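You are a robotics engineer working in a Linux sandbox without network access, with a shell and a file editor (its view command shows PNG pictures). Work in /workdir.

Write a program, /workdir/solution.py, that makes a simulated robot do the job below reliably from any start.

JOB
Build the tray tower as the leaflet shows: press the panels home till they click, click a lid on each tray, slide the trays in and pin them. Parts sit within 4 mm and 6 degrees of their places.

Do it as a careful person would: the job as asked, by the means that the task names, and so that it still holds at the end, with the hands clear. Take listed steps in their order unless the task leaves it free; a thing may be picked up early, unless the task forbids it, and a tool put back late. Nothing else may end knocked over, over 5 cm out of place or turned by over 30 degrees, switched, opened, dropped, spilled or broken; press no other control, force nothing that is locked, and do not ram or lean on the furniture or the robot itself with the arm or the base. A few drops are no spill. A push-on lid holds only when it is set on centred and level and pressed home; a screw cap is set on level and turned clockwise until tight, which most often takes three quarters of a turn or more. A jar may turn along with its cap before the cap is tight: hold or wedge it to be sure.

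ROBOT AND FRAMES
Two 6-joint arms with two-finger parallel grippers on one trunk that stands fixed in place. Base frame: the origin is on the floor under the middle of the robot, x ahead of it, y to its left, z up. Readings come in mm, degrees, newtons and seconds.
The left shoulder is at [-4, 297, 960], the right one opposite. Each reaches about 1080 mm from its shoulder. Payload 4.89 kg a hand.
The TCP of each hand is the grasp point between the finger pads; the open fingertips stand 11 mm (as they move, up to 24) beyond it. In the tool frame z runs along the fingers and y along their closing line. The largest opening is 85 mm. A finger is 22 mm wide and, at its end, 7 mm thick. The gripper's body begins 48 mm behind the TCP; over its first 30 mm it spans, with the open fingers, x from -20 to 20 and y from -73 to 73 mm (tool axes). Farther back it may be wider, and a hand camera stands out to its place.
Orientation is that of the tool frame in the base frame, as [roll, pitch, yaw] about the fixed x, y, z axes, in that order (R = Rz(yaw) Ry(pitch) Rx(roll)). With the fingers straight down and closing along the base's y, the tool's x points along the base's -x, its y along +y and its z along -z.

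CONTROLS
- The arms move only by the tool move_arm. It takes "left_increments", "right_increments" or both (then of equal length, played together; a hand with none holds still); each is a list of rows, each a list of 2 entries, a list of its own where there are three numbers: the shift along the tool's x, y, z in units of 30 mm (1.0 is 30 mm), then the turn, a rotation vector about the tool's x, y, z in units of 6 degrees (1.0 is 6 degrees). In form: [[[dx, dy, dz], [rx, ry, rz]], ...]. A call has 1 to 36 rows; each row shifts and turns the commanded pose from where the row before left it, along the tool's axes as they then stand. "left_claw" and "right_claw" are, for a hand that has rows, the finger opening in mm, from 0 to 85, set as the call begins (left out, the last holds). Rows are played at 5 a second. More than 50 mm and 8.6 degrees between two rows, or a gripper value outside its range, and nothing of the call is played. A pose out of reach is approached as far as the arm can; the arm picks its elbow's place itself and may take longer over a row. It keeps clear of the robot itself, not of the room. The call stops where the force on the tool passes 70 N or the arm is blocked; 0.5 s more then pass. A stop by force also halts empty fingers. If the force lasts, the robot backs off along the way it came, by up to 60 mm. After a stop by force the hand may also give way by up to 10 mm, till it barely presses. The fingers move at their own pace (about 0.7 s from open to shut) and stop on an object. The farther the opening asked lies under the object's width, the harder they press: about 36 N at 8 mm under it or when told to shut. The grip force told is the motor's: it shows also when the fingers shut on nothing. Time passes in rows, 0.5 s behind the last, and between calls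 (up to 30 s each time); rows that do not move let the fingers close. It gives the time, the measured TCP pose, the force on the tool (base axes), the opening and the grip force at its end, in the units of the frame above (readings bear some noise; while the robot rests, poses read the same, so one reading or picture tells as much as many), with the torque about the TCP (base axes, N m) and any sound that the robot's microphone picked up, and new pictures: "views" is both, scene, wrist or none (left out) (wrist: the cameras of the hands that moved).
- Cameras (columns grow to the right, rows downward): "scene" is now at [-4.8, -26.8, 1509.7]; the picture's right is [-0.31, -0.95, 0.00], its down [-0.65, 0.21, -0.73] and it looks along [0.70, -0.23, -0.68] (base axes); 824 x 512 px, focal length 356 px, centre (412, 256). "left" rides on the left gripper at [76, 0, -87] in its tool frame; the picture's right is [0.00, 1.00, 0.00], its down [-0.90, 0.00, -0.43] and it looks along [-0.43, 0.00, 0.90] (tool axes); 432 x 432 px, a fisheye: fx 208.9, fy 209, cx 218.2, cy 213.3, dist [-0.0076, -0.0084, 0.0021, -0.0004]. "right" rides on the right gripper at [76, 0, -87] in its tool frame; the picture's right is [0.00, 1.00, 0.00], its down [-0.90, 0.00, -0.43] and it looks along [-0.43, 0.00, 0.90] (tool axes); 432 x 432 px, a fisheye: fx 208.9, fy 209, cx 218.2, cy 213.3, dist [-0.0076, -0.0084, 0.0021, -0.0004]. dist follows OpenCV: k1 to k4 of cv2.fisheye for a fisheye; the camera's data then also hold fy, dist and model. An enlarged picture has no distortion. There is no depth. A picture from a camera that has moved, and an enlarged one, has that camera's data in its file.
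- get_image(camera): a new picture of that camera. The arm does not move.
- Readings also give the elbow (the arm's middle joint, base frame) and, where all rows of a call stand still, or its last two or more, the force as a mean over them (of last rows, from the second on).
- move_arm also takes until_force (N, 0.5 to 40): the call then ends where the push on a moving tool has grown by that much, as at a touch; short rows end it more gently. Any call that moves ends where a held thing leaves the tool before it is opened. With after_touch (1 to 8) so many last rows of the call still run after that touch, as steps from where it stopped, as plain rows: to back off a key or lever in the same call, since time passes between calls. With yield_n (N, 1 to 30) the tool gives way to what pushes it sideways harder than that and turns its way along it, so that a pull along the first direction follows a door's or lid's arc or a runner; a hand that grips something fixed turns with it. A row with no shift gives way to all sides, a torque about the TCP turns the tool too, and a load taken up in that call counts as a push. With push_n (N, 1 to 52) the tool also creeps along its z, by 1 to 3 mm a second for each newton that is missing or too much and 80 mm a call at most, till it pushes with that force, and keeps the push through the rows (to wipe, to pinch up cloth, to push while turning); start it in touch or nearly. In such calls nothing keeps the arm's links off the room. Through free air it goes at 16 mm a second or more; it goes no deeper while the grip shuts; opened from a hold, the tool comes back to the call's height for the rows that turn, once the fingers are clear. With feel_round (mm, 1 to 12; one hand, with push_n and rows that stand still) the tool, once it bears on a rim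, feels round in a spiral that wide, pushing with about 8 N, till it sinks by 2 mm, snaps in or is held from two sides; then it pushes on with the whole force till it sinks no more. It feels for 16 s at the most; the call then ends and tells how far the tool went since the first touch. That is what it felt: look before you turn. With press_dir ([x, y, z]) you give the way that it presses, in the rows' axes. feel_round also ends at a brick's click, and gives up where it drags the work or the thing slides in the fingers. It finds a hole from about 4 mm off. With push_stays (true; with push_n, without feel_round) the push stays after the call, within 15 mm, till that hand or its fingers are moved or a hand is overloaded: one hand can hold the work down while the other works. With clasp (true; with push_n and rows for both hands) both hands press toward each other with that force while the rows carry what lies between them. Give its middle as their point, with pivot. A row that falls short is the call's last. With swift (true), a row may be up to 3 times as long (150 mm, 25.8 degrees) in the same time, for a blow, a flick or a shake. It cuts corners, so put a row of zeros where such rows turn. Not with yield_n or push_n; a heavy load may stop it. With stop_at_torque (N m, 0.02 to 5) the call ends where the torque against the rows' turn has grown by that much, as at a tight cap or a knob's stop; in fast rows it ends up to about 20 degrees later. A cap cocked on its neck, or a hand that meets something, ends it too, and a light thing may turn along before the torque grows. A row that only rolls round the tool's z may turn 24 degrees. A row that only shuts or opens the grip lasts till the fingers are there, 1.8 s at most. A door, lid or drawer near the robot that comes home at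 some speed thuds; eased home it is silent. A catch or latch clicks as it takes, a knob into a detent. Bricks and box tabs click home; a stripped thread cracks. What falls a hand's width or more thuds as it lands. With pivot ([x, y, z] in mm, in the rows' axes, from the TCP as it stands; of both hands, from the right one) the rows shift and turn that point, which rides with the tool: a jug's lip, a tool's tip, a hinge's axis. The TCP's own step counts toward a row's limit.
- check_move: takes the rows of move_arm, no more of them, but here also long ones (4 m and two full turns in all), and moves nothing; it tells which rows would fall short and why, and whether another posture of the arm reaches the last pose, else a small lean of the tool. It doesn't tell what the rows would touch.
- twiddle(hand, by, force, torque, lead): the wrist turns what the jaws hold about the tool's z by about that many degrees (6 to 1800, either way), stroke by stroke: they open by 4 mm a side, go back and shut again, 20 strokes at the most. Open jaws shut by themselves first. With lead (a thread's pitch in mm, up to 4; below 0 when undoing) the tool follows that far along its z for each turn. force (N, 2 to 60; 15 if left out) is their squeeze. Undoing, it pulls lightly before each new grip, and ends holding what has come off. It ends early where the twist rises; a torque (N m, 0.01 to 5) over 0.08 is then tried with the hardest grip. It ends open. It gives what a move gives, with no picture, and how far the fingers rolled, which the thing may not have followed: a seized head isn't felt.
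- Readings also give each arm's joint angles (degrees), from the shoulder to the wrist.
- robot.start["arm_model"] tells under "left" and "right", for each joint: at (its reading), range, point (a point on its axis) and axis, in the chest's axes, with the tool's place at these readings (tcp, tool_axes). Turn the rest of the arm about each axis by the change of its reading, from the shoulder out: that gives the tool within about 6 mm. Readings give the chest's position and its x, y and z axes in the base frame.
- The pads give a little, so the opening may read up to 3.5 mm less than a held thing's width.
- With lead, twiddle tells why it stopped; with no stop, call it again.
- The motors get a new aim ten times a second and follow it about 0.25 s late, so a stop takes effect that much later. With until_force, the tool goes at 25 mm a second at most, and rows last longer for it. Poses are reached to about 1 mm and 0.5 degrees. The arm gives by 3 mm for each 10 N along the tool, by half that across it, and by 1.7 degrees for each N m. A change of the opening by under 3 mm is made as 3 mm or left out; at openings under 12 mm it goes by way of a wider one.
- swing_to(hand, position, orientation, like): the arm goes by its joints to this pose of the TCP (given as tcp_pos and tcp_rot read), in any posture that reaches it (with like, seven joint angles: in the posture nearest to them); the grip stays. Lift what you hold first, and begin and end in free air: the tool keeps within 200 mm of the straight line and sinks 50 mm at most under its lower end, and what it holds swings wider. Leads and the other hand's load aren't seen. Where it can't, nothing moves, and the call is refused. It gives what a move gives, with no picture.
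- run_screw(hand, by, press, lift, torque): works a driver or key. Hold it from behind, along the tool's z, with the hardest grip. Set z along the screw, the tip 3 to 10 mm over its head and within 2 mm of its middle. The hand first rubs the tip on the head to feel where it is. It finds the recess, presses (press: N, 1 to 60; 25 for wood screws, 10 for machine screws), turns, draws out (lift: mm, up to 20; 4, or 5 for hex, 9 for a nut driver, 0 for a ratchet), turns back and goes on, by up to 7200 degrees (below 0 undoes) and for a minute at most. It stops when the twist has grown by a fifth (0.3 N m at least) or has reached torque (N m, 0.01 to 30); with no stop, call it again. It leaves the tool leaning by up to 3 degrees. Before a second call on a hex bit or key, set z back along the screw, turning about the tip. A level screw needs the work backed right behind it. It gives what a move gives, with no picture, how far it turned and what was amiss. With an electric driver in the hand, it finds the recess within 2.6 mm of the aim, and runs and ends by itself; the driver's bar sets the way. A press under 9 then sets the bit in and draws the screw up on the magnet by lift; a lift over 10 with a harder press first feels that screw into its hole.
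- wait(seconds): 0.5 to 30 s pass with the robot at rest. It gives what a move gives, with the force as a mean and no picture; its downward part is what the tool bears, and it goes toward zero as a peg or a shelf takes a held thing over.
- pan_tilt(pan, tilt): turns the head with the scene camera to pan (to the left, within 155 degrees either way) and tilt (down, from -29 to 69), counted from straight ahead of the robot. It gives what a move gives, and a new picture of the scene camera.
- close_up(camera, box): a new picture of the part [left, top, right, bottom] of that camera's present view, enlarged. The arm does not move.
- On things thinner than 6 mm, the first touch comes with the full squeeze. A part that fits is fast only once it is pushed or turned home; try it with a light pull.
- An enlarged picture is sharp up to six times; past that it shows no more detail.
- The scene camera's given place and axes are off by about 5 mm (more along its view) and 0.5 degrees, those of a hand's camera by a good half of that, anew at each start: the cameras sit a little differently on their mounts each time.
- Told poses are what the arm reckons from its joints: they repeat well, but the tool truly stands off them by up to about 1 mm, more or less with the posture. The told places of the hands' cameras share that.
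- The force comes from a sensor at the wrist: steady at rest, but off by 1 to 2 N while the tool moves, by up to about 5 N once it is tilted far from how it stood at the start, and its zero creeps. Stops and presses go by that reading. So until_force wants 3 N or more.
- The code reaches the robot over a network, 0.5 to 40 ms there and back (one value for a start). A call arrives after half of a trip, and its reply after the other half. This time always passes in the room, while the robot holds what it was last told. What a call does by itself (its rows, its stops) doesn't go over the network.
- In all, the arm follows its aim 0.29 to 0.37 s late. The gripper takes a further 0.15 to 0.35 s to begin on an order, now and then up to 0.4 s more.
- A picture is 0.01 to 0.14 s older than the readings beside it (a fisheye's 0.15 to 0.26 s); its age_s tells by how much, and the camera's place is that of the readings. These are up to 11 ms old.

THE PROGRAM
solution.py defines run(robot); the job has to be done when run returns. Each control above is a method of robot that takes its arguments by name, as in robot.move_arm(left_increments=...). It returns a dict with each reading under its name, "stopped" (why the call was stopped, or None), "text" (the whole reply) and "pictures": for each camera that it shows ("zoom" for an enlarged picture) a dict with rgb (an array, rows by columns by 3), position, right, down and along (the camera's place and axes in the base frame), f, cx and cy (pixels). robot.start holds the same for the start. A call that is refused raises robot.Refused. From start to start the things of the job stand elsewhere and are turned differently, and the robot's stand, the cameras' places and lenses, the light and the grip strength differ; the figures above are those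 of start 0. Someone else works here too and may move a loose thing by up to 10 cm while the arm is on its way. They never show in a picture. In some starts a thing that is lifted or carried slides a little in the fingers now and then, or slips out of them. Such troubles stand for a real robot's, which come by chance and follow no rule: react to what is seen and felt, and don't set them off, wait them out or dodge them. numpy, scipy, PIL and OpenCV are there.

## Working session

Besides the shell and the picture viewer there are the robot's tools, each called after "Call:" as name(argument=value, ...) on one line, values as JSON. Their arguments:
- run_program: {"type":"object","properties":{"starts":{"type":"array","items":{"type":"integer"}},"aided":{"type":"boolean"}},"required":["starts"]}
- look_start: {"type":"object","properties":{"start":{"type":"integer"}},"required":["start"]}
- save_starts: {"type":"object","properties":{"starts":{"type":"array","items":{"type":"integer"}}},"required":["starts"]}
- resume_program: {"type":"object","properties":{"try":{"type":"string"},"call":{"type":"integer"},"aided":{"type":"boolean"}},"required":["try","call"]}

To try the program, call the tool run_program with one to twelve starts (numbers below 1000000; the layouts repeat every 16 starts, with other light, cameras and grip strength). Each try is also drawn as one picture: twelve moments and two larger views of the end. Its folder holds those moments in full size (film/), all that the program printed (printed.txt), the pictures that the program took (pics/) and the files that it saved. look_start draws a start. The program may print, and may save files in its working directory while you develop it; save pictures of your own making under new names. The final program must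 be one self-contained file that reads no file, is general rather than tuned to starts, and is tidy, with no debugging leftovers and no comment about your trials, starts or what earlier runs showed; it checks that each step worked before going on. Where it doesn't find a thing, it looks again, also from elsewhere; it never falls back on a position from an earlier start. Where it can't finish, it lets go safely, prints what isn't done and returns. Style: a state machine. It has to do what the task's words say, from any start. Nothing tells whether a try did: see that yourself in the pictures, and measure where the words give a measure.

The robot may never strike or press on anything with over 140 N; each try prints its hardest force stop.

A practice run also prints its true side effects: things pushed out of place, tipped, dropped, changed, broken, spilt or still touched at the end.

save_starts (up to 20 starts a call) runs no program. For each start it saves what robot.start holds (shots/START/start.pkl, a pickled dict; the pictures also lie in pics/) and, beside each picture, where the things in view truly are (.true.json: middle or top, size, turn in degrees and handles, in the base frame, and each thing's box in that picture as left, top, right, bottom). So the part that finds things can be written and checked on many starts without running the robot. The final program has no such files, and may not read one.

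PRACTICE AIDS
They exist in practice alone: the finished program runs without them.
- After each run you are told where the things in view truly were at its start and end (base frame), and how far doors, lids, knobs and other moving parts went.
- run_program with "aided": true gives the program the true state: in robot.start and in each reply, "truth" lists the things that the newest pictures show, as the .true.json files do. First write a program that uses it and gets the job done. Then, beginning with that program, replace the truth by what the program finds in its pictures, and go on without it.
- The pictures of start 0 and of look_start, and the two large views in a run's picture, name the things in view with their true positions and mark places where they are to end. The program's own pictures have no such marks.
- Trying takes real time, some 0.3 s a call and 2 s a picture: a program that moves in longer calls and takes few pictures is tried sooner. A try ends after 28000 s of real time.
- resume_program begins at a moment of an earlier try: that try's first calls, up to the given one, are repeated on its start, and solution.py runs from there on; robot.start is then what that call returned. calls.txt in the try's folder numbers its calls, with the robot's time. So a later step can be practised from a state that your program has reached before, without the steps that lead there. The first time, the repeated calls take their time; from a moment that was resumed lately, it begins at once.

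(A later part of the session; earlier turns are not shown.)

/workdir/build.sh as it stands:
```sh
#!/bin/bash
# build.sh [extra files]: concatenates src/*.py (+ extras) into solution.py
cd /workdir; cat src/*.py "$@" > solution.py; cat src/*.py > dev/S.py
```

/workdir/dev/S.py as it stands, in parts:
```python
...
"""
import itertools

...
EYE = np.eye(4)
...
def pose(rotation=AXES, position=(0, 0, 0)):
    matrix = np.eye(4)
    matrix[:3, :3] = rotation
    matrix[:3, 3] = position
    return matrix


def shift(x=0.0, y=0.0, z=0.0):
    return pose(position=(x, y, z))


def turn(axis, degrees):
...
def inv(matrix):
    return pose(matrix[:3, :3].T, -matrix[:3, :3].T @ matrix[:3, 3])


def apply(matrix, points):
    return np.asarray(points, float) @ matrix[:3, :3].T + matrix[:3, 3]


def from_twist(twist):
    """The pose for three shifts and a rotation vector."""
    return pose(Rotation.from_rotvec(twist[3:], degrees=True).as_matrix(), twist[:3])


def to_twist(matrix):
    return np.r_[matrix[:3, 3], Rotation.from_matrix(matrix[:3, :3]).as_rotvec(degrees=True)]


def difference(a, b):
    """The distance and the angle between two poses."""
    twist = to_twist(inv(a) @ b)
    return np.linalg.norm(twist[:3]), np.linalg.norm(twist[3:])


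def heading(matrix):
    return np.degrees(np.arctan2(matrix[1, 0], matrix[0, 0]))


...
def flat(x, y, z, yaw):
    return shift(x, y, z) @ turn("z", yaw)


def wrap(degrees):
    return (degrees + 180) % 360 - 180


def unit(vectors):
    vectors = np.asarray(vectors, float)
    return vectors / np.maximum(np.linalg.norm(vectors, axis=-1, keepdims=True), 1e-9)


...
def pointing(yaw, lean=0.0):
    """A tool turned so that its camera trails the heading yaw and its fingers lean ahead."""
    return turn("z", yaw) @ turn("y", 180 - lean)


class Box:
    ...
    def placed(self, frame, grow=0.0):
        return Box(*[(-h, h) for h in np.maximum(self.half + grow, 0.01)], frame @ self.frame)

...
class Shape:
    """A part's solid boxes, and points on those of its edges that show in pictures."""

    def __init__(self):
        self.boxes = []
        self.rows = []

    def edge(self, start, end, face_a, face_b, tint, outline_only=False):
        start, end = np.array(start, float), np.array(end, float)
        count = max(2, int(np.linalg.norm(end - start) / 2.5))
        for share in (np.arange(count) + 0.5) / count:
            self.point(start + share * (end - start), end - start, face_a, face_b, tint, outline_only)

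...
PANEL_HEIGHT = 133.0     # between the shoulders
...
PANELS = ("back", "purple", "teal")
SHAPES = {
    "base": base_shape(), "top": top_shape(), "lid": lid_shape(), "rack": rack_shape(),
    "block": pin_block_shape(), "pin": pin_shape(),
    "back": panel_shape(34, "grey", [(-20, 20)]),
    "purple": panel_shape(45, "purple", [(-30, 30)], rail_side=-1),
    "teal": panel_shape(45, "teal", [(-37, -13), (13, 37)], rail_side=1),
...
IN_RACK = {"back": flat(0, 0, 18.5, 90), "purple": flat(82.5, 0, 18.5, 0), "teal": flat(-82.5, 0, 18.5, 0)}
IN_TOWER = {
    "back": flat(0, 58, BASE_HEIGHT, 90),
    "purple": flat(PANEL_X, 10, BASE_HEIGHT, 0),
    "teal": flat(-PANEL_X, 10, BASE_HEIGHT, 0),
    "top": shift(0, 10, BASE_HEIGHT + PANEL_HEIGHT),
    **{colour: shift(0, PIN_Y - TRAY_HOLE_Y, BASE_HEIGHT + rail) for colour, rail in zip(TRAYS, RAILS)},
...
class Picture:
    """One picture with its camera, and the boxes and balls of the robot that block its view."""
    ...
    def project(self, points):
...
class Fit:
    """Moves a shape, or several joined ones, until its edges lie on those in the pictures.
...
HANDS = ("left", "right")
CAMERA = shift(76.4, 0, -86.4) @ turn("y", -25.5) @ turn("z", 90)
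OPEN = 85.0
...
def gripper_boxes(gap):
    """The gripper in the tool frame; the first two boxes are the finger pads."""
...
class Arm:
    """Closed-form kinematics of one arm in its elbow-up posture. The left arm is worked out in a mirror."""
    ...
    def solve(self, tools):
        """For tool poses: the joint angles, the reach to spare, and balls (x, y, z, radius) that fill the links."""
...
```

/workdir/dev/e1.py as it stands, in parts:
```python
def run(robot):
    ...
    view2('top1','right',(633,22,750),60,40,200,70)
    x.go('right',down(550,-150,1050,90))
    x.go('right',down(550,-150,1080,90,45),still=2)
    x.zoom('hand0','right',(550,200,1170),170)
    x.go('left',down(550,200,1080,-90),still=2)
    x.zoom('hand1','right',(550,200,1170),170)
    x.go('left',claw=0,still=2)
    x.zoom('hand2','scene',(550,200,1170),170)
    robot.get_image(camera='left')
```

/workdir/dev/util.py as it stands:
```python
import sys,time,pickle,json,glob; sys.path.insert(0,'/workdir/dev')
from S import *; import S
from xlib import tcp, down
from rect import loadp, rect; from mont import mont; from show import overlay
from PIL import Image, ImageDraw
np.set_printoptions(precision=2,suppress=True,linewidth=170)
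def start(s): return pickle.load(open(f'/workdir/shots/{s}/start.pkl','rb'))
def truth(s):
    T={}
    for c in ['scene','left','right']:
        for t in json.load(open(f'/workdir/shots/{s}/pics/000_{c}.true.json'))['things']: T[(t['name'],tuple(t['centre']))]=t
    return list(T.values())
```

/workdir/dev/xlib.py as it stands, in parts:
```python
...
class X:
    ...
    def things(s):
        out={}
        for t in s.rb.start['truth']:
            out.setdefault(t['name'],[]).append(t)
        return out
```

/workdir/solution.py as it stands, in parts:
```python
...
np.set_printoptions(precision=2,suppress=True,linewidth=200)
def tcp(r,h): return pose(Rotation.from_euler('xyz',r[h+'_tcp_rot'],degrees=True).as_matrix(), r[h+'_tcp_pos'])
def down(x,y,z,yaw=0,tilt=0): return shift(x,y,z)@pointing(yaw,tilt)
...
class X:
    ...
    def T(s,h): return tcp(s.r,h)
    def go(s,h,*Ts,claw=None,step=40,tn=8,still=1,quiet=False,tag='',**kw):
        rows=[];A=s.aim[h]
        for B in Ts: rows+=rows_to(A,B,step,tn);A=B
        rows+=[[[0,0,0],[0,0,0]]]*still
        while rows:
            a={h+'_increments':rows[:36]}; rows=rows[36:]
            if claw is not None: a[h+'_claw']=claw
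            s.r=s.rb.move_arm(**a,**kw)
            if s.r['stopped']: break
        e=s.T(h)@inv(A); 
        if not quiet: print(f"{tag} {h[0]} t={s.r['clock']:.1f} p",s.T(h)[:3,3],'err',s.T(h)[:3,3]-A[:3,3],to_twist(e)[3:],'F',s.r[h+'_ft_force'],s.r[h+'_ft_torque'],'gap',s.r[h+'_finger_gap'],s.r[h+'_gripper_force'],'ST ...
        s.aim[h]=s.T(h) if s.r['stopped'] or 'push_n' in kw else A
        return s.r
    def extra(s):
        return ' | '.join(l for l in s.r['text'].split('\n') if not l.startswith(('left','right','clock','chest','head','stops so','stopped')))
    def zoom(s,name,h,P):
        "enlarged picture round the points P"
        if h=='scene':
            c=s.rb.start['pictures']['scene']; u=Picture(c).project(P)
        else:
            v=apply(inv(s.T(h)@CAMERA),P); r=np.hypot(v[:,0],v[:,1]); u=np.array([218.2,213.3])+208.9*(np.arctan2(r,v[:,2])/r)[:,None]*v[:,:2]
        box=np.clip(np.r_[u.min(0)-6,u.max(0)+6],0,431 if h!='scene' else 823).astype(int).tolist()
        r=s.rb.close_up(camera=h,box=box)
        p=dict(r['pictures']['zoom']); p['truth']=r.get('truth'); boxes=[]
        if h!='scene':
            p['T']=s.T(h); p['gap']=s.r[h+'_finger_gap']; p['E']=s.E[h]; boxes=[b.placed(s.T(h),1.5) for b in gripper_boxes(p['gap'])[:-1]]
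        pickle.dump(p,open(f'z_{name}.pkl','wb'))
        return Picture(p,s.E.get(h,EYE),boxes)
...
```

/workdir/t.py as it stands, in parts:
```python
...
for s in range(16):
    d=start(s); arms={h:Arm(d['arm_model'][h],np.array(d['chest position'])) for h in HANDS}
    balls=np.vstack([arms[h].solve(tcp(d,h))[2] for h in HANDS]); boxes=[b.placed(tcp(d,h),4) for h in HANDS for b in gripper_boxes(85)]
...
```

```bash
cd /workdir; cat > src/f_motion.py <<'E'


# ---------------------------------------------------------------- what is where, and moving among it

class Setback(Exception):
    """A step did not go as planned."""


class Thing:
    """A part. It stands by itself, or rides on its parent: another part or a hand."""

    def __init__(self, name, shape):
        self.name, self.shape = name, shape
        self.parent, self.offset, self.children = None, None, []

    @property
    def place(self):
        return self.offset if self.parent is None else self.parent.place @ self.offset

    def put(self, offset, parent=None):
        if isinstance(self.parent, Thing):
            self.parent.children.remove(self)
        self.parent, self.offset = parent, offset
        if isinstance(parent, Thing):
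            parent.children.append(self)

    def family(self):
        return [self] + [thing for child in self.children for thing in child.family()]

    def members(self):
        """The shapes of this part and of all that rides on it, with their poses in its frame."""
        return [(self.shape, EYE)] + [(shape, child.offset @ offset)
                                      for child in self.children for shape, offset in child.members()]

    def wire(self):
        return np.vstack([apply(offset, shape.wire) for shape, offset in self.members()])

    def boxes(self, grow=0.0):
        return [box.placed(self.place, grow) for box in self.shape.boxes]


class Room:
    """The table with the wall at its right edge, and the things whose places are known."""

    def __init__(self):
        self.table = None
        self.things = []
        self.keep_out = []

    def boxes(self, without=(), grow=0.0):
        return [box for thing in self.things if thing.offset is not None and thing not in without
                for box in thing.boxes(grow)]

    def margins(self, hand, tools, gap, load=None, ignore=(), beside=()):
        """For each tool pose, the room to spare before the arm, the hand or its load meets a limit.

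        load is a thing with its pose in the tool frame. Things in ignore count for nothing; those in beside
        may be touched by the finger pads and by the load.
        """
        tools = np.asarray(tools)
        joints, spare, balls = hand.arm.solve(tools)
        low, high = hand.arm.limits.T
        margin = np.minimum(3 * np.minimum(joints - low - 4, high - joints - 4).min(axis=1), spare - 7)
        margin = np.minimum(margin, 3 * (62 - np.abs(joints[:, 4] - 90)))
        centres, radii = balls[..., :3], balls[..., 3]
        on_table = apply(inv(self.table), centres)
        margin = np.minimum(margin, (on_table[..., 1] - radii - 4).min(axis=1))
        margin = np.minimum(margin, (on_table[..., 2] - radii - 12).min(axis=1))
        margin = np.minimum(margin, (np.hypot(centres[..., 0], centres[..., 1]) - radii - 130).min(axis=1))
        if margin.min() < -25:
            return margin

        points, slack = gripper_points(gap)
        pads = slack < 2
        carried = np.zeros(len(points), bool)
        if load:
            wire = apply(load[1], load[0].wire())
            points, slack = np.vstack([points, wire]), np.r_[slack, np.full(len(wire), 1.5)]
            carried, pads = np.r_[carried, np.ones(len(wire), bool)], np.r_[pads, np.ones(len(wire), bool)]
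            ignore = list(ignore) + load[0].family()
        points = points @ tools[:, :3, :3].transpose(0, 2, 1) + tools[:, None, :3, 3]
        on_table = apply(inv(self.table), points)
        margin = np.minimum(margin, (on_table[..., 1] - 2 * slack).min(axis=1))
        margin = np.minimum(margin, np.where(pads, 10 * on_table[..., 2] + 20, on_table[..., 2] - slack).min(axis=1))

        other = hand.other.balls()
        gaps = np.linalg.norm(centres[:, :, None] - other[:, :3], axis=-1) - radii[..., None] - other[:, 3]
        margin = np.minimum(margin, gaps.min(axis=(1, 2)) - 30)
        coarse = points[:, ::7]
        for obstacle, allowance in ((other[None], 30), (balls[:, :24], 12)):
            gaps = np.linalg.norm(coarse[:, :, None] - obstacle[:, None, :, :3], axis=-1) - obstacle[:, None, :, 3]
            margin = np.minimum(margin, gaps.min(axis=(1, 2)) - allowance)

        lows, highs = points.min(axis=1), points.max(axis=1)
        solids = [(box, False) for box in self.keep_out + self.boxes(list(ignore) + list(beside))]
        solids += [(box, True) for thing in beside if thing not in ignore for box in thing.boxes()]
        for box, touchable in solids:
            extent = np.abs(box.frame[:3, :3]) @ box.half + 35
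            if box.frame[2, 3] + extent[2] > (centres[..., 2] - radii).min():
                margin = np.minimum(margin, (box.distance(centres) - radii - 12).min(axis=1))
            near = np.all((lows < box.frame[:3, 3] + extent) & (highs > box.frame[:3, 3] - extent), axis=1)
            if near.any():
                which = ~pads if touchable else slice(None)
                margin[near] = np.minimum(margin[near], (box.distance(points[near][:, which]) - slack[which]).min(axis=1))
        return margin

    def margin(self, *args, **options):
        return self.margins(*args, **options).min()

    def route(self, hand, goal, gap):
        """Tool poses from where the hand is to the goal, clear of everything; None if there is no way."""
        start, load = hand.aim, hand.carrying()
        ends = self.margins(hand, [start, goal], gap, load)
        if ends[1] < -1:
            return None

        def attempt(stops):
            path = [start]
            for stop in stops:
                leg = glide(hand.arm, path[-1], stop)
                if leg is None:
                    return None
                path += leg
            places = np.array(path)[:, :3, 3]
            needed = np.minimum(10, np.minimum(ends[0] - 1 + 0.1 * np.linalg.norm(places - start[:3, 3], axis=1),
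                                               ends[1] - 1 + 0.1 * np.linalg.norm(places - goal[:3, 3], axis=1)))
            return path[1:] if np.all(self.margins(hand, path, gap, load) >= needed) else None

        def raised(tool, height, back=0.0):
            toward = unit((hand.arm.foot * hand.arm.mirror - tool[:3, 3]) * (1, 1, 0))
            return shift(*(back * toward + (0, 0, max(height - tool[2, 3], 0)))) @ tool

        def ways():
            yield [goal]
            top = max(start[2, 3], goal[2, 3])
            for back, rise in itertools.product((0, 50), (0, 25, 50, 80, 120, 170, 230)):
                yield [raised(start, top + rise, back), raised(goal, top + rise, back), goal]
            chance = np.random.default_rng(0)
            for _ in range(120):
                height = top + chance.uniform(0, 220)
                middle = (start[:3, 3] + goal[:3, 3]) / 2 + chance.uniform(-160, 160, 3)
                via = shift(middle[0], middle[1], height) @ pointing(chance.uniform(-180, 180), chance.uniform(-15, 15))
                yield [raised(start, chance.uniform(start[2, 3], height), chance.choice((0, 40))), via,
                       raised(goal, chance.uniform(goal[2, 3], height), chance.choice((0, 40))), goal]

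        return next(filter(None, map(attempt, ways())), None)


GRIPPER_POINTS = {}


def gripper_points(gap):
    """Points on the gripper, and the distance that each is to keep from things."""
    key = int(round(gap))
    if key not in GRIPPER_POINTS:
        wires = [box.wire(8 if i < 2 else 16) for i, box in enumerate(gripper_boxes(key))]
        slack = [np.full(len(wire), 1.5 if i < 2 else 4.0) for i, wire in enumerate(wires)]
        GRIPPER_POINTS[key] = np.vstack(wires), np.hstack(slack)
    return GRIPPER_POINTS[key]


def line(start, goal, step):
    """Evenly spaced poses on the straight way, without the start."""
    spin = Rotation.from_matrix(start[:3, :3].T @ goal[:3, :3]).as_rotvec(degrees=True)
    way = goal[:3, 3] - start[:3, 3]
    count = int(max(1, np.ceil(max(np.linalg.norm(way) / step, np.linalg.norm(spin) / min(step, 7)))))
    return [shift(*(way * share)) @ start @ from_twist(np.r_[0, 0, 0, spin * share])
            for share in np.arange(1, count + 1) / count]


def glide(arm, start, goal):
    """Poses on the straight way that ease in and out, rolling the way round that the wrist allows."""
    axis = np.cross(start[:3, 2], goal[:3, 2])
    swing = unit(axis) * np.degrees(np.arctan2(np.linalg.norm(axis), start[:3, 2] @ goal[:3, 2]))
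    roll = heading(inv(from_twist(np.r_[0, 0, 0, swing]) @ start) @ goal)
    way = goal[:3, 3] - start[:3, 3]
    if max(np.linalg.norm(way), abs(roll), np.linalg.norm(swing)) < 0.01:
        return []
    for total in (roll, roll - np.copysign(360, roll)):
        count = 1 + int(1.4 * max(np.linalg.norm(way) / 44, np.hypot(total, np.linalg.norm(swing)) / 8)) + 1
        time = np.arange(1, count + 1) / count
        path = [pose(from_twist(np.r_[0, 0, 0, swing * share])[:3, :3] @ start[:3, :3], start[:3, 3] + way * share)
                @ turn("z", total * share) for share in time - 0.45 * np.sin(2 * np.pi * time) / (2 * np.pi)]
        if np.abs(np.diff(arm.solve(np.array([start] + path))[0][:, 5])).max() < 90:
            return path
    return None


class Hand:
    """One arm with its gripper and camera."""

    def __init__(self, name, link, room):
        self.name, self.link, self.room = name, link, room
        start = link.robot.start
        self.arm = Arm(start["arm_model"][name], np.array(start["chest position"]))
        self.lens = Picture(start["pictures"][name])
        self.correction = EYE
        self.calibrated = False
        self.aim = self.place
        self.other = None
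        self.load = None

    @property
    def place(self):
        reading = self.link.reading
        return pose(Rotation.from_euler("xyz", reading[self.name + "_tcp_rot"], degrees=True).as_matrix(),
                    reading[self.name + "_tcp_pos"])

    @property
    def gap(self):
        return float(np.clip(self.link.reading[self.name + "_finger_gap"], 0, OPEN))

    @property
    def force(self):
        return np.array(self.link.reading[self.name + "_ft_force"])

    def carrying(self):
        return self.load and (self.load, self.load.offset)

    def balls(self):
        body = [np.r_[apply(self.place, centre), radius] for centre, radius in
                (((0, 0, -10), 62), ((0, 0, -70), 78), ((80, 0, -100), 30))]
        return np.vstack([self.arm.solve(self.place)[2], body])

    def play(self, path, gap=None, still=1, free=True, **options):
        """Runs through the poses. Returns why the robot stopped, or None. free: the tool touches nothing."""
        path = list(path)
        path += [path[-1] if path else self.aim] * still
        if gap is not None:
            options[self.name + "_claw"] = float(np.clip(gap, 0, OPEN))
        stopped = None
        while path and not stopped:
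            rows = []
            for tool in path[:36]:
                twist = to_twist(inv(self.aim) @ tool)
                rows.append([(twist[:3] / 30).tolist(), (twist[3:] / 6).tolist()])
                self.aim = tool
            path = path[36:]
            stopped = self.link.call("move_arm", **{self.name + "_increments": rows}, **options)["stopped"]
        distance, angle = difference(self.aim, self.place)
        if stopped or "push_n" in options or (free and (distance > 3 or angle > 1.2)):
            self.aim = self.place
        elif free:
            self.aim = self.aim @ from_twist(0.25 * to_twist(inv(self.aim) @ self.place))
        return stopped

    def travel(self, goal, gap=None):
        """Goes to the goal round everything that is known."""
        for _ in range(2):
            path = self.room.route(self, goal, self.gap if gap is None else max(gap, self.gap))
            if path is None:
                raise Setback(f"the {self.name} hand finds no clear way")
            stopped = self.play(path, gap)
            if stopped:
                raise Setback(f"the {self.name} hand was stopped on its way: {stopped}")
            distance, angle = difference(goal, self.place)
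            if distance < 3 and angle < 1.5:
                return
        raise Setback(f"the {self.name} hand does not get to its goal")

    def view(self, tool=None):
        """A picture without content that stands for this hand's camera at a tool pose."""
        tool = self.place if tool is None else tool
        view = copy.copy(self.lens)
        view.frame = tool @ CAMERA @ self.correction
        view.boxes = [box.placed(tool, 1.5) for box in gripper_boxes(self.gap)[:-1]]
        return view

    def picture(self, points=None):
        """The whole picture of this hand's camera, or an enlarged one of the points."""
        view = self.view()
        return Picture(self.link.picture(self.name, view, points), self.correction, view.boxes)


class Link:
    """The calls to the robot, with its latest readings and the clicks that it has heard."""

    def __init__(self, robot):
        self.robot = robot
        self.reading = dict(robot.start)
        self.clicks = 0

    def call(self, control, **arguments):
        try:
            reply = getattr(self.robot, control)(**arguments)
        except self.robot.Refused as refusal:
            raise Setback(f"{control} was refused: {refusal}") from refusal
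        self.reading.update(reply)
        self.clicks += sum("click" in text for text in reply["text"].lower().splitlines())
        return reply

    def picture(self, camera, view, points):
        if points is None:
            return self.call("get_image", camera=camera)["pictures"][camera]
        pixels = view.project(points)
        size = np.array(view.rgb.shape[1::-1])
        reach = size if view.bend is None else 0.85 * view.focal
        low = np.maximum(np.maximum(pixels.min(axis=0) - 5, view.middle - reach), 0)
        high = np.minimum(np.minimum(pixels.max(axis=0) + 5, view.middle + reach), size - 1)
        if np.any(high - low < 12):
            raise Setback(f"the {camera} camera does not face what it is to look at")
        return self.call("close_up", camera=camera, box=np.r_[low, high].astype(int).tolist())["pictures"]["zoom"]
E
sed -i 's/^import itertools/import copy\nimport itertools/' src/a_geometry.py
cat > dev/x3.py <<'E'


import pickle
np.set_printoptions(precision=2,suppress=True,linewidth=200)
def down(x,y,z,yaw=0,tilt=0): return shift(x,y,z)@pointing(yaw,tilt)
class Lab:
    def __init__(s,robot):
        s.link=Link(robot); s.room=Room(); s.room.table=flat(489,-596,740,0)
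        s.L,s.R=(Hand(h,s.link,s.room) for h in HANDS); s.L.other,s.R.other=s.R,s.L
        s.t={}
        def add(n,sh,T,par=None):
            t=Thing(n,SHAPES[sh]); t.put(T,par); s.room.things.append(t); s.t[n]=t; return t
        add('base','base',flat(773,-150,740,-83)); rk=add('rack','rack',flat(785,77,740,-76))
        for n in PANELS: add(n,n,IN_RACK[n],rk)
        add('top','top',flat(633,22,740,93)@shift(y=-4.25)); b=add('block','block',flat(576,125,740,-109)); add('pin','pin',shift(z=5),b)
        for n,p in dict(green=(601,-421,-89),yellow=(574,-188,65),red=(609,-510,-91),blue=(585,-344,-84)).items(): add(n,n,flat(p[0],p[1],740,p[2])@shift(y=15))
        for i,p in enumerate([(753,-429,8),(822,-302,-106),(885,-514,180),(874,-405,108)]): add(f'lid{i}','lid',flat(p[0],p[1],740,p[2]))
        s.room.keep_out.append(Box((0,400),(-215,215),(-100,0),flat(945,-82,740,-2)@turn('y',-53)))
    def say(s,h,tag=''):
        r=s.link.reading; n=h.name
        ex=' | '.join(l for l in r['text'].split('\n') if not l.startswith(('left','right','clock','chest','head','stops so')))
        print(f"{tag} t={r['clock']:.1f} p",h.place[:3,3],'e',h.place[:3,3]-h.aim[:3,3],to_twist(h.place@inv(h.aim))[3:],'F',h.force,r[n+'_ft_torque'],'gap',r[n+'_finger_gap'],r[n+'_gripper_force'],ex)
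    def zoom(s,name,h,P):
        if h=='scene':
            d=s.link.picture('scene',Picture(s.link.robot.start['pictures']['scene']),P); p=Picture(d); d=dict(d)
        else:
            v=h.view(); d=dict(s.link.picture(h.name,v,P)); p=Picture(d,h.correction,v.boxes); d.update(T=h.place,gap=h.gap,E=h.correction)
        d['things']={n:t.place for n,t in s.t.items()}
        pickle.dump(d,open(f'z_{name}.pkl','wb')); return p
    def view(s,name,h,t,yaw,pitch,dist,off=15):
        P=apply(t.place,t.shape.centre); T=pointing(yaw,pitch+off-25.5); C=T@CAMERA
        T[:3,3]=P-(C@turn('x',off))[:3,2]*dist-C[:3,3]
        h.travel(T); return s.zoom(name,h,apply(t.place,t.shape.wire))
    def calibrate(s,h,views):
        obs=[];B=s.t['base'].place
        for i,v in enumerate(views):
            try: p=s.view(f'cal{h.name}{i}',h,s.t['base'],*v)
            except Setback as e: print(v,e); continue
            f=Fit(SHAPES['base'],B,[p],(10,10,5,1,1,5),s.room.boxes([s.t['base']],3)); obs.append((p.told,inv(p.told)@f.place@shift(z=18)))
        def res(x):
            E=from_twist(x[:6]); Bx=B@flat(x[6],x[7],x[8]+18,x[9])
            return np.r_[np.hstack([to_twist(inv(Bx)@A@E@C)/[.3,.3,.3,.15,.15,.1] for A,C in obs]),x[:6]/[3,3,3,.3,.3,.3],x[8]/1]
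        r=least_squares(res,np.zeros(10)); print('cal',h.name,r.x,np.abs(r.fun[:6*len(obs)].reshape(-1,6)*[.3,.3,.3,.15,.15,.1]).max(0))
        h.correction=from_twist(r.x[:6]); s.t['base'].put(B@flat(*r.x[6:]))
    def fit(s,t,pics,play,frame=None,tag='',alone=False):
        f=Fit([(t.shape,EYE)] if alone else t.members(),t.place,pics,play,s.room.boxes([t] if alone else t.family(),1),frame)
        fr=t.place if frame is None else frame
        print(tag,t.name,to_twist(inv(fr)@f.place@inv(t.place)@fr),f'q={f.quality:.2f} n={f.count} e={f.error:.2f}',f.spread); return f
    def press(s,h,D,zs,way=(0,0,1)):
        n=s.link.clicks
        for z in zs:
            h.play(line(h.aim,shift(*(z*np.array(way)))@D,2),still=2,free=False); s.say(h,f'z{z}')
            if s.link.clicks>n or np.linalg.norm(h.force)>52: break
E
cat > dev/e3.py <<'E'
def run(robot):
    s=Lab(robot); h=s.R; base=s.t['base']
    s.L.travel(down(420,590,1150))
    s.calibrate(h,[(10,10,240),(10,40,240),(70,30,240),(-45,30,240),(-90,10,240)])
    for n,yaw,lean in (('back',104,10),('purple',14,10),('teal',14,20)):
        t=s.t[n]
        p1=s.view(n+'_a',h,t,50,40,300)
        def G(): return shift(*apply(t.place,(0,0,PANEL_HEIGHT-20)))@pointing(yaw+wrap(heading(t.place)+76-heading(IN_RACK[n])),lean)@shift(z=-24)
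        h.travel(shift(z=60)@G(),gap=30); p2=s.zoom(n+'_b',h,apply(t.place,t.shape.wire))
        t.put(s.fit(t,[p1,p2],(5,5,1,.5,.5,2)).place); g=G()
        h.play(line(h.aim,g,20)); s.say(h,'at'); h.play([],gap=0); s.say(h,'grip'); t.put(inv(h.place)@t.place,h); h.load=t
        h.play(line(h.aim,shift(z=25)@g,5),still=3); s.say(h,'lift')
        p=s.zoom(n+'_held',h,apply(t.place,t.shape.wire)); s.fit(t,[p],(3,.5,3,.5,3,.5),h.place,'held')
        D=base.place@IN_TOWER[n]@inv(t.offset)
        h.travel(shift(z=20)@D); s.say(h,'over'); p=s.zoom(n+'_over',h,np.r_[apply(base.place,base.shape.wire),apply(t.place,t.shape.wire)])
        s.fit(t,[p],(3,.5,3,.5,3,.5),h.place,'held'); s.fit(base,[p],(3,3,.3,.1,.1,1),tag='over')
        s.zoom(n+'_side','scene',np.r_[apply(base.place,base.shape.wire),apply(t.place,t.shape.wire)])
        s.press(h,D,(12,9,6,3,1,-1,-3,-5,-7,-9,-11,-13))
        for z in (0,3,0): h.play([shift(z=z)@D],still=3,free=False); s.say(h,f'rest{z}')
        h.play([],gap=25); h.load=None; t.put(IN_TOWER[n],base); h.play(line(h.aim,shift(z=50)@D,20))
        p=s.zoom(n+'_in',h,apply(base.place,base.wire())); s.fit(base,[p],(3,3,.3,.1,.1,1),tag='after'); s.fit(t,[p],(1,1,3,1,1,1))
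E
./build.sh dev/x3.py dev/e3.py
```

```text
(no output)
```

Call:
run_program(starts=[2], aided=true)

```text
start 2: the program crashed; ended at 77 s after 48 calls; force stops 0; side effects: tower purple is still touched; picture: runs/006_start2/film.png
truly, at the start (base frame, mm): tower base middle [773.0, -150.0, 749.0], turned -83.0 degrees; green drill tray middle [601.0, -421.0, 747.0], turned -89.0 degrees; yellow drill tray middle [574.0, -188.0, 747.0], turned 65.0 degrees; red drill tray middle [609.0, -510.0, 747.0], turned -91.0 degrees; blue drill tray middle [585.0, -344.0, 747.0], turned -84.0 degrees; locking pin middle [576.0, 125.0, 815.0], turned -109.0 degrees; teal tower side middle [764.0, 157.0, 822.0], turned -76.0 degrees; tower back middle [785.0, 77.0, 822.0], turned -76.0 degrees; purple tower side middle [805.0, -3.0, 822.0], turned -76.0 degrees; tower top middle [633.0, 22.0, 754.0], turned 93.0 degrees; tray lid middle [753.0, -429.0, 747.0], turned 8.0 degrees; tray lid middle [822.0, -302.0, 747.0], turned -106.0 degrees; tray lid middle [885.0, -514.0, 747.0], turned -180.0 degrees; tray lid middle [874.0, -405.0, 747.0], turned 108.0 degrees; pin block middle [576.0, 125.0, 762.0], turned -109.0 degrees; panel rack middle [785.0, 77.0, 749.0], turned -76.0 degrees
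truly, at the end (base frame, mm): tower base middle [773.0, -150.0, 749.0], turned -83.0 degrees; green drill tray middle [601.0, -421.0, 747.0], turned -89.0 degrees; yellow drill tray middle [574.0, -188.0, 747.0], turned 65.0 degrees; red drill tray middle [609.0, -510.0, 747.0], turned -91.0 degrees; blue drill tray middle [585.0, -344.0, 747.0], turned -84.0 degrees; locking pin middle [576.0, 125.0, 815.0], turned -109.0 degrees; teal tower side middle [764.0, 157.0, 822.0], turned -76.0 degrees; tower back middle [831.0, -143.0, 822.0], turned -83.0 degrees; purple tower side middle [805.0, -3.0, 847.0], turned -75.0 degrees; tower top middle [633.0, 22.0, 754.0], turned 93.0 degrees; tray lid middle [753.0, -429.0, 747.0], turned 8.0 degrees; tray lid middle [822.0, -302.0, 747.0], turned -106.0 degrees; tray lid middle [885.0, -514.0, 747.0], turned -180.0 degrees; tray lid middle [874.0, -405.0, 747.0], turned 108.0 degrees; panel rack middle [785.0, 77.0, 749.0], turned -76.0 degrees; leaflet middle [1048.0, -82.0, 873.0], turned -92.0 degrees
] [-0.04, 0.01, 0.0] gap 6.1 39.8 
z-5 t=53.9 p [ 831.8 -148.3  893.5] e [ 0.83 -0.42  4.56] [ 0.1   0.01 -0.11] F [-1.4 -0.3  9.1] [-0.01, 0.05, -0.02] gap 6.1 39.6 
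z-7 t=55.1 p [ 831.3 -148.2  892.9] e [ 0.33 -0.32  5.96] [-0.   -0.   -0.11] F [ 0.5 -0.6 11.7] [-0.04, 0.12, -0.03] gap 6.1 39.8 heard: snap
z-9 t=56.4 p [ 831.4 -148.3  892.9] e [ 0.43 -0.42  7.96] [ 0.1   0.01 -0.11] F [-2.6 -0.4 14.7] [-0.04, 0.14, -0.03] gap 6.1 40.0 
z-11 t=57.6 p [ 831.3 -148.3  892.8] e [ 0.33 -0.42  9.86] [ 0.11 -0.09 -0.13] F [-0.6 -0.8 18.4] [-0.01, 0.16, -0.03] gap 6.1 39.6 
z-13 t=58.8 p [ 831.5 -148.4  892.8] e [ 0.53 -0.52 11.86] [ 0.11 -0.09 -0.13] F [-3.9 -1.2 22. ] [0.03, 0.23, -0.02] gap 6.1 39.8 
rest0 t=60.3 p [ 830.7 -148.4  892.7] e [-0.27 -0.52 -1.24] [ 0.1   0.01 -0.11] F [ 0.3 -0.7  0.6] [0.07, -0.06, -0.02] gap 6.1 39.6 
rest3 t=61.7 p [ 830.8 -148.1  894.9] e [-0.17 -0.22 -2.04] [ 0.03 -0.3  -0.06] F [-0.4 -0.4 -3.6] [0.02, -0.26, -0.03] gap 6.1 39.2 
rest0 t=63.1 p [ 831.3 -147.9  893. ] e [ 0.33 -0.02 -0.94] [ 0.08  0.11 -0.09] F [ 0.  -0.1 -1.1] [0.04, -0.06, -0.04] gap 6.1 39.7 
after base [-0.31 -0.09  0.16 -0.19 -0.01  0.04] q=0.75 n=541 e=0.37 [0.05 0.06 0.13 0.03 0.06 0.05]
 back [-0.57  0.05  0.2  -0.07  0.43  0.16] q=0.34 n=177 e=0.31 [0.27 0.92 1.5  0.44 0.11 0.21]
 purple [ 2.65  0.19 -1.33  0.18  0.02  0.51] q=0.74 n=527 e=0.50 [0.07 0.14 0.15 0.09 0.04 0.04]
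at t=73.1 p [801.3  -7.  893.5] e [-0.09 -0.19 -0.23] [ 0.07  0.02 -0.22] F [ 0.2 -0.2  0.7] [-0.01, 0.04, 0.0] gap 30.1 0.2 
grip t=74.5 p [801.3  -7.  893.5] e [-0.07 -0.14 -0.17] [ 0.05  0.01 -0.17] F [ 0.3 -0.2  0.5] [0.0, 0.05, 0.01] gap 6.1 39.5 
lift t=76.9 p [801.1  -7.3 918.2] e [-0.24 -0.41 -0.45] [0.07 0.02 0.15] F [ 0.  -0.6 -1. ] [0.07, 0.01, -0.01] gap 6.1 39.5 
held purple [-0.7  -0.12  0.05 -0.1   0.08 -0.05] q=0.52 n=176 e=0.32 [0.2  0.13 0.32 0.07 0.1  0.21]
Traceback (most recent call last):
  File "solution.py", line 1001, in run
    h.travel(shift(z=20)@D); s.say(h,'over'); p=s.zoom(n+'_over',h,np.r_[apply(base.place,base.shape.wire),apply(t.place,t.shape.wire)])
    ~~~~~~~~^^^^^^^^^^^^^^^
  File "solution.py", line 883, in travel
    raise Setback(f"the {self.name} hand finds no clear way")
<run_path>.Setback: the right hand finds no clear way
```

```bash
cd /workdir && ls -la . src dev runs && cat build.sh && wc -l src/*.py
```

```text
.:
total 4096
drwxr-xr-x  8 agent agent    4096 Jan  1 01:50 .
drwxr-xr-x 22 root  root     4096 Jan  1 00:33 ..
-rwxr-xr-x  1 agent agent     158 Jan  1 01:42 build.sh
drwxr-xr-x  2 agent agent    4096 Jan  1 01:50 dev
-rw-r--r--  1 agent agent 2051126 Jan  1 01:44 m0.png
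-rw-r--r--  1 agent agent 2042039 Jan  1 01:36 m1.png
drwxr-xr-x  2 agent agent    4096 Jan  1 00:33 pics
drwxr-xr-x  7 agent agent    4096 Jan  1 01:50 runs
drwxr-xr-x 18 agent agent    4096 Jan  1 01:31 shots
-rw-r--r--  1 agent agent   48388 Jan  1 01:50 solution.py
drwxr-xr-x  2 agent agent    4096 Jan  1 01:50 src
drwxr-xr-x  3 agent agent    4096 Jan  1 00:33 start0
-rw-r--r--  1 agent agent     852 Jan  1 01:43 t.py
-rw-r--r--  1 agent agent     810 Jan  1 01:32 tab.py

dev:
total 96
drwxr-xr-x 2 agent agent  4096 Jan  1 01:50 .
drwxr-xr-x 8 agent agent  4096 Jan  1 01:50 ..
-rw-r--r-- 1 agent agent 43068 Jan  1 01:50 S.py
-rw-r--r-- 1 agent agent  2025 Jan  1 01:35 e1.py
-rw-r--r-- 1 agent agent  2226 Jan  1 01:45 e2.py
-rw-r--r-- 1 agent agent  1670 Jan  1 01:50 e3.py
-rw-r--r-- 1 agent agent   954 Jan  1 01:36 mont.py
-rw-r--r-- 1 agent agent  1658 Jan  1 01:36 rect.py
-rw-r--r-- 1 agent agent   838 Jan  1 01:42 show.py
-rw-r--r-- 1 agent agent  2714 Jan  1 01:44 tables.pkl
-rw-r--r-- 1 agent agent   586 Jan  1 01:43 util.py
-rw-r--r-- 1 agent agent  3486 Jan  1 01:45 x2.py
-rw-r--r-- 1 agent agent  3650 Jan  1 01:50 x3.py
-rw-r--r-- 1 agent agent  3261 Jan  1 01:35 xlib.py

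runs:
total 28
drwxr-xr-x 7 agent agent 4096 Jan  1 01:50 .
drwxr-xr-x 8 agent agent 4096 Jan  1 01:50 ..
drwxr-xr-x 4 agent agent 4096 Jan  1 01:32 002_start2
drwxr-xr-x 4 agent agent 4096 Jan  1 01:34 003_start2
drwxr-xr-x 4 agent agent 4096 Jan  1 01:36 004_start2
drwxr-xr-x 4 agent agent 4096 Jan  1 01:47 005_start2
drwxr-xr-x 4 agent agent 4096 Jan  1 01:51 006_start2

src:
total 60
drwxr-xr-x 2 agent agent  4096 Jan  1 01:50 .
drwxr-xr-x 8 agent agent  4096 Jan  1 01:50 ..
-rw-r--r-- 1 agent agent  3768 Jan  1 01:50 a_geometry.py
-rw-r--r-- 1 agent agent  7344 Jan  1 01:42 b_parts.py
-rw-r--r-- 1 agent agent 10112 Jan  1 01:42 c_vision.py
-rw-r--r-- 1 agent agent  4750 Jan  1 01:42 d_arm.py
-rw-r--r-- 1 agent agent  2945 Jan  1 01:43 e_survey.py
-rw-r--r-- 1 agent agent 14149 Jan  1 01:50 f_motion.py
#!/bin/bash
# build.sh [extra files]: concatenates src/*.py (+ extras) into solution.py
cd /workdir; cat src/*.py "$@" > solution.py; cat src/*.py > dev/S.py
  123 src/a_geometry.py
  174 src/b_parts.py
  194 src/c_vision.py
   85 src/d_arm.py
   55 src/e_survey.py
  302 src/f_motion.py
  933 total
```

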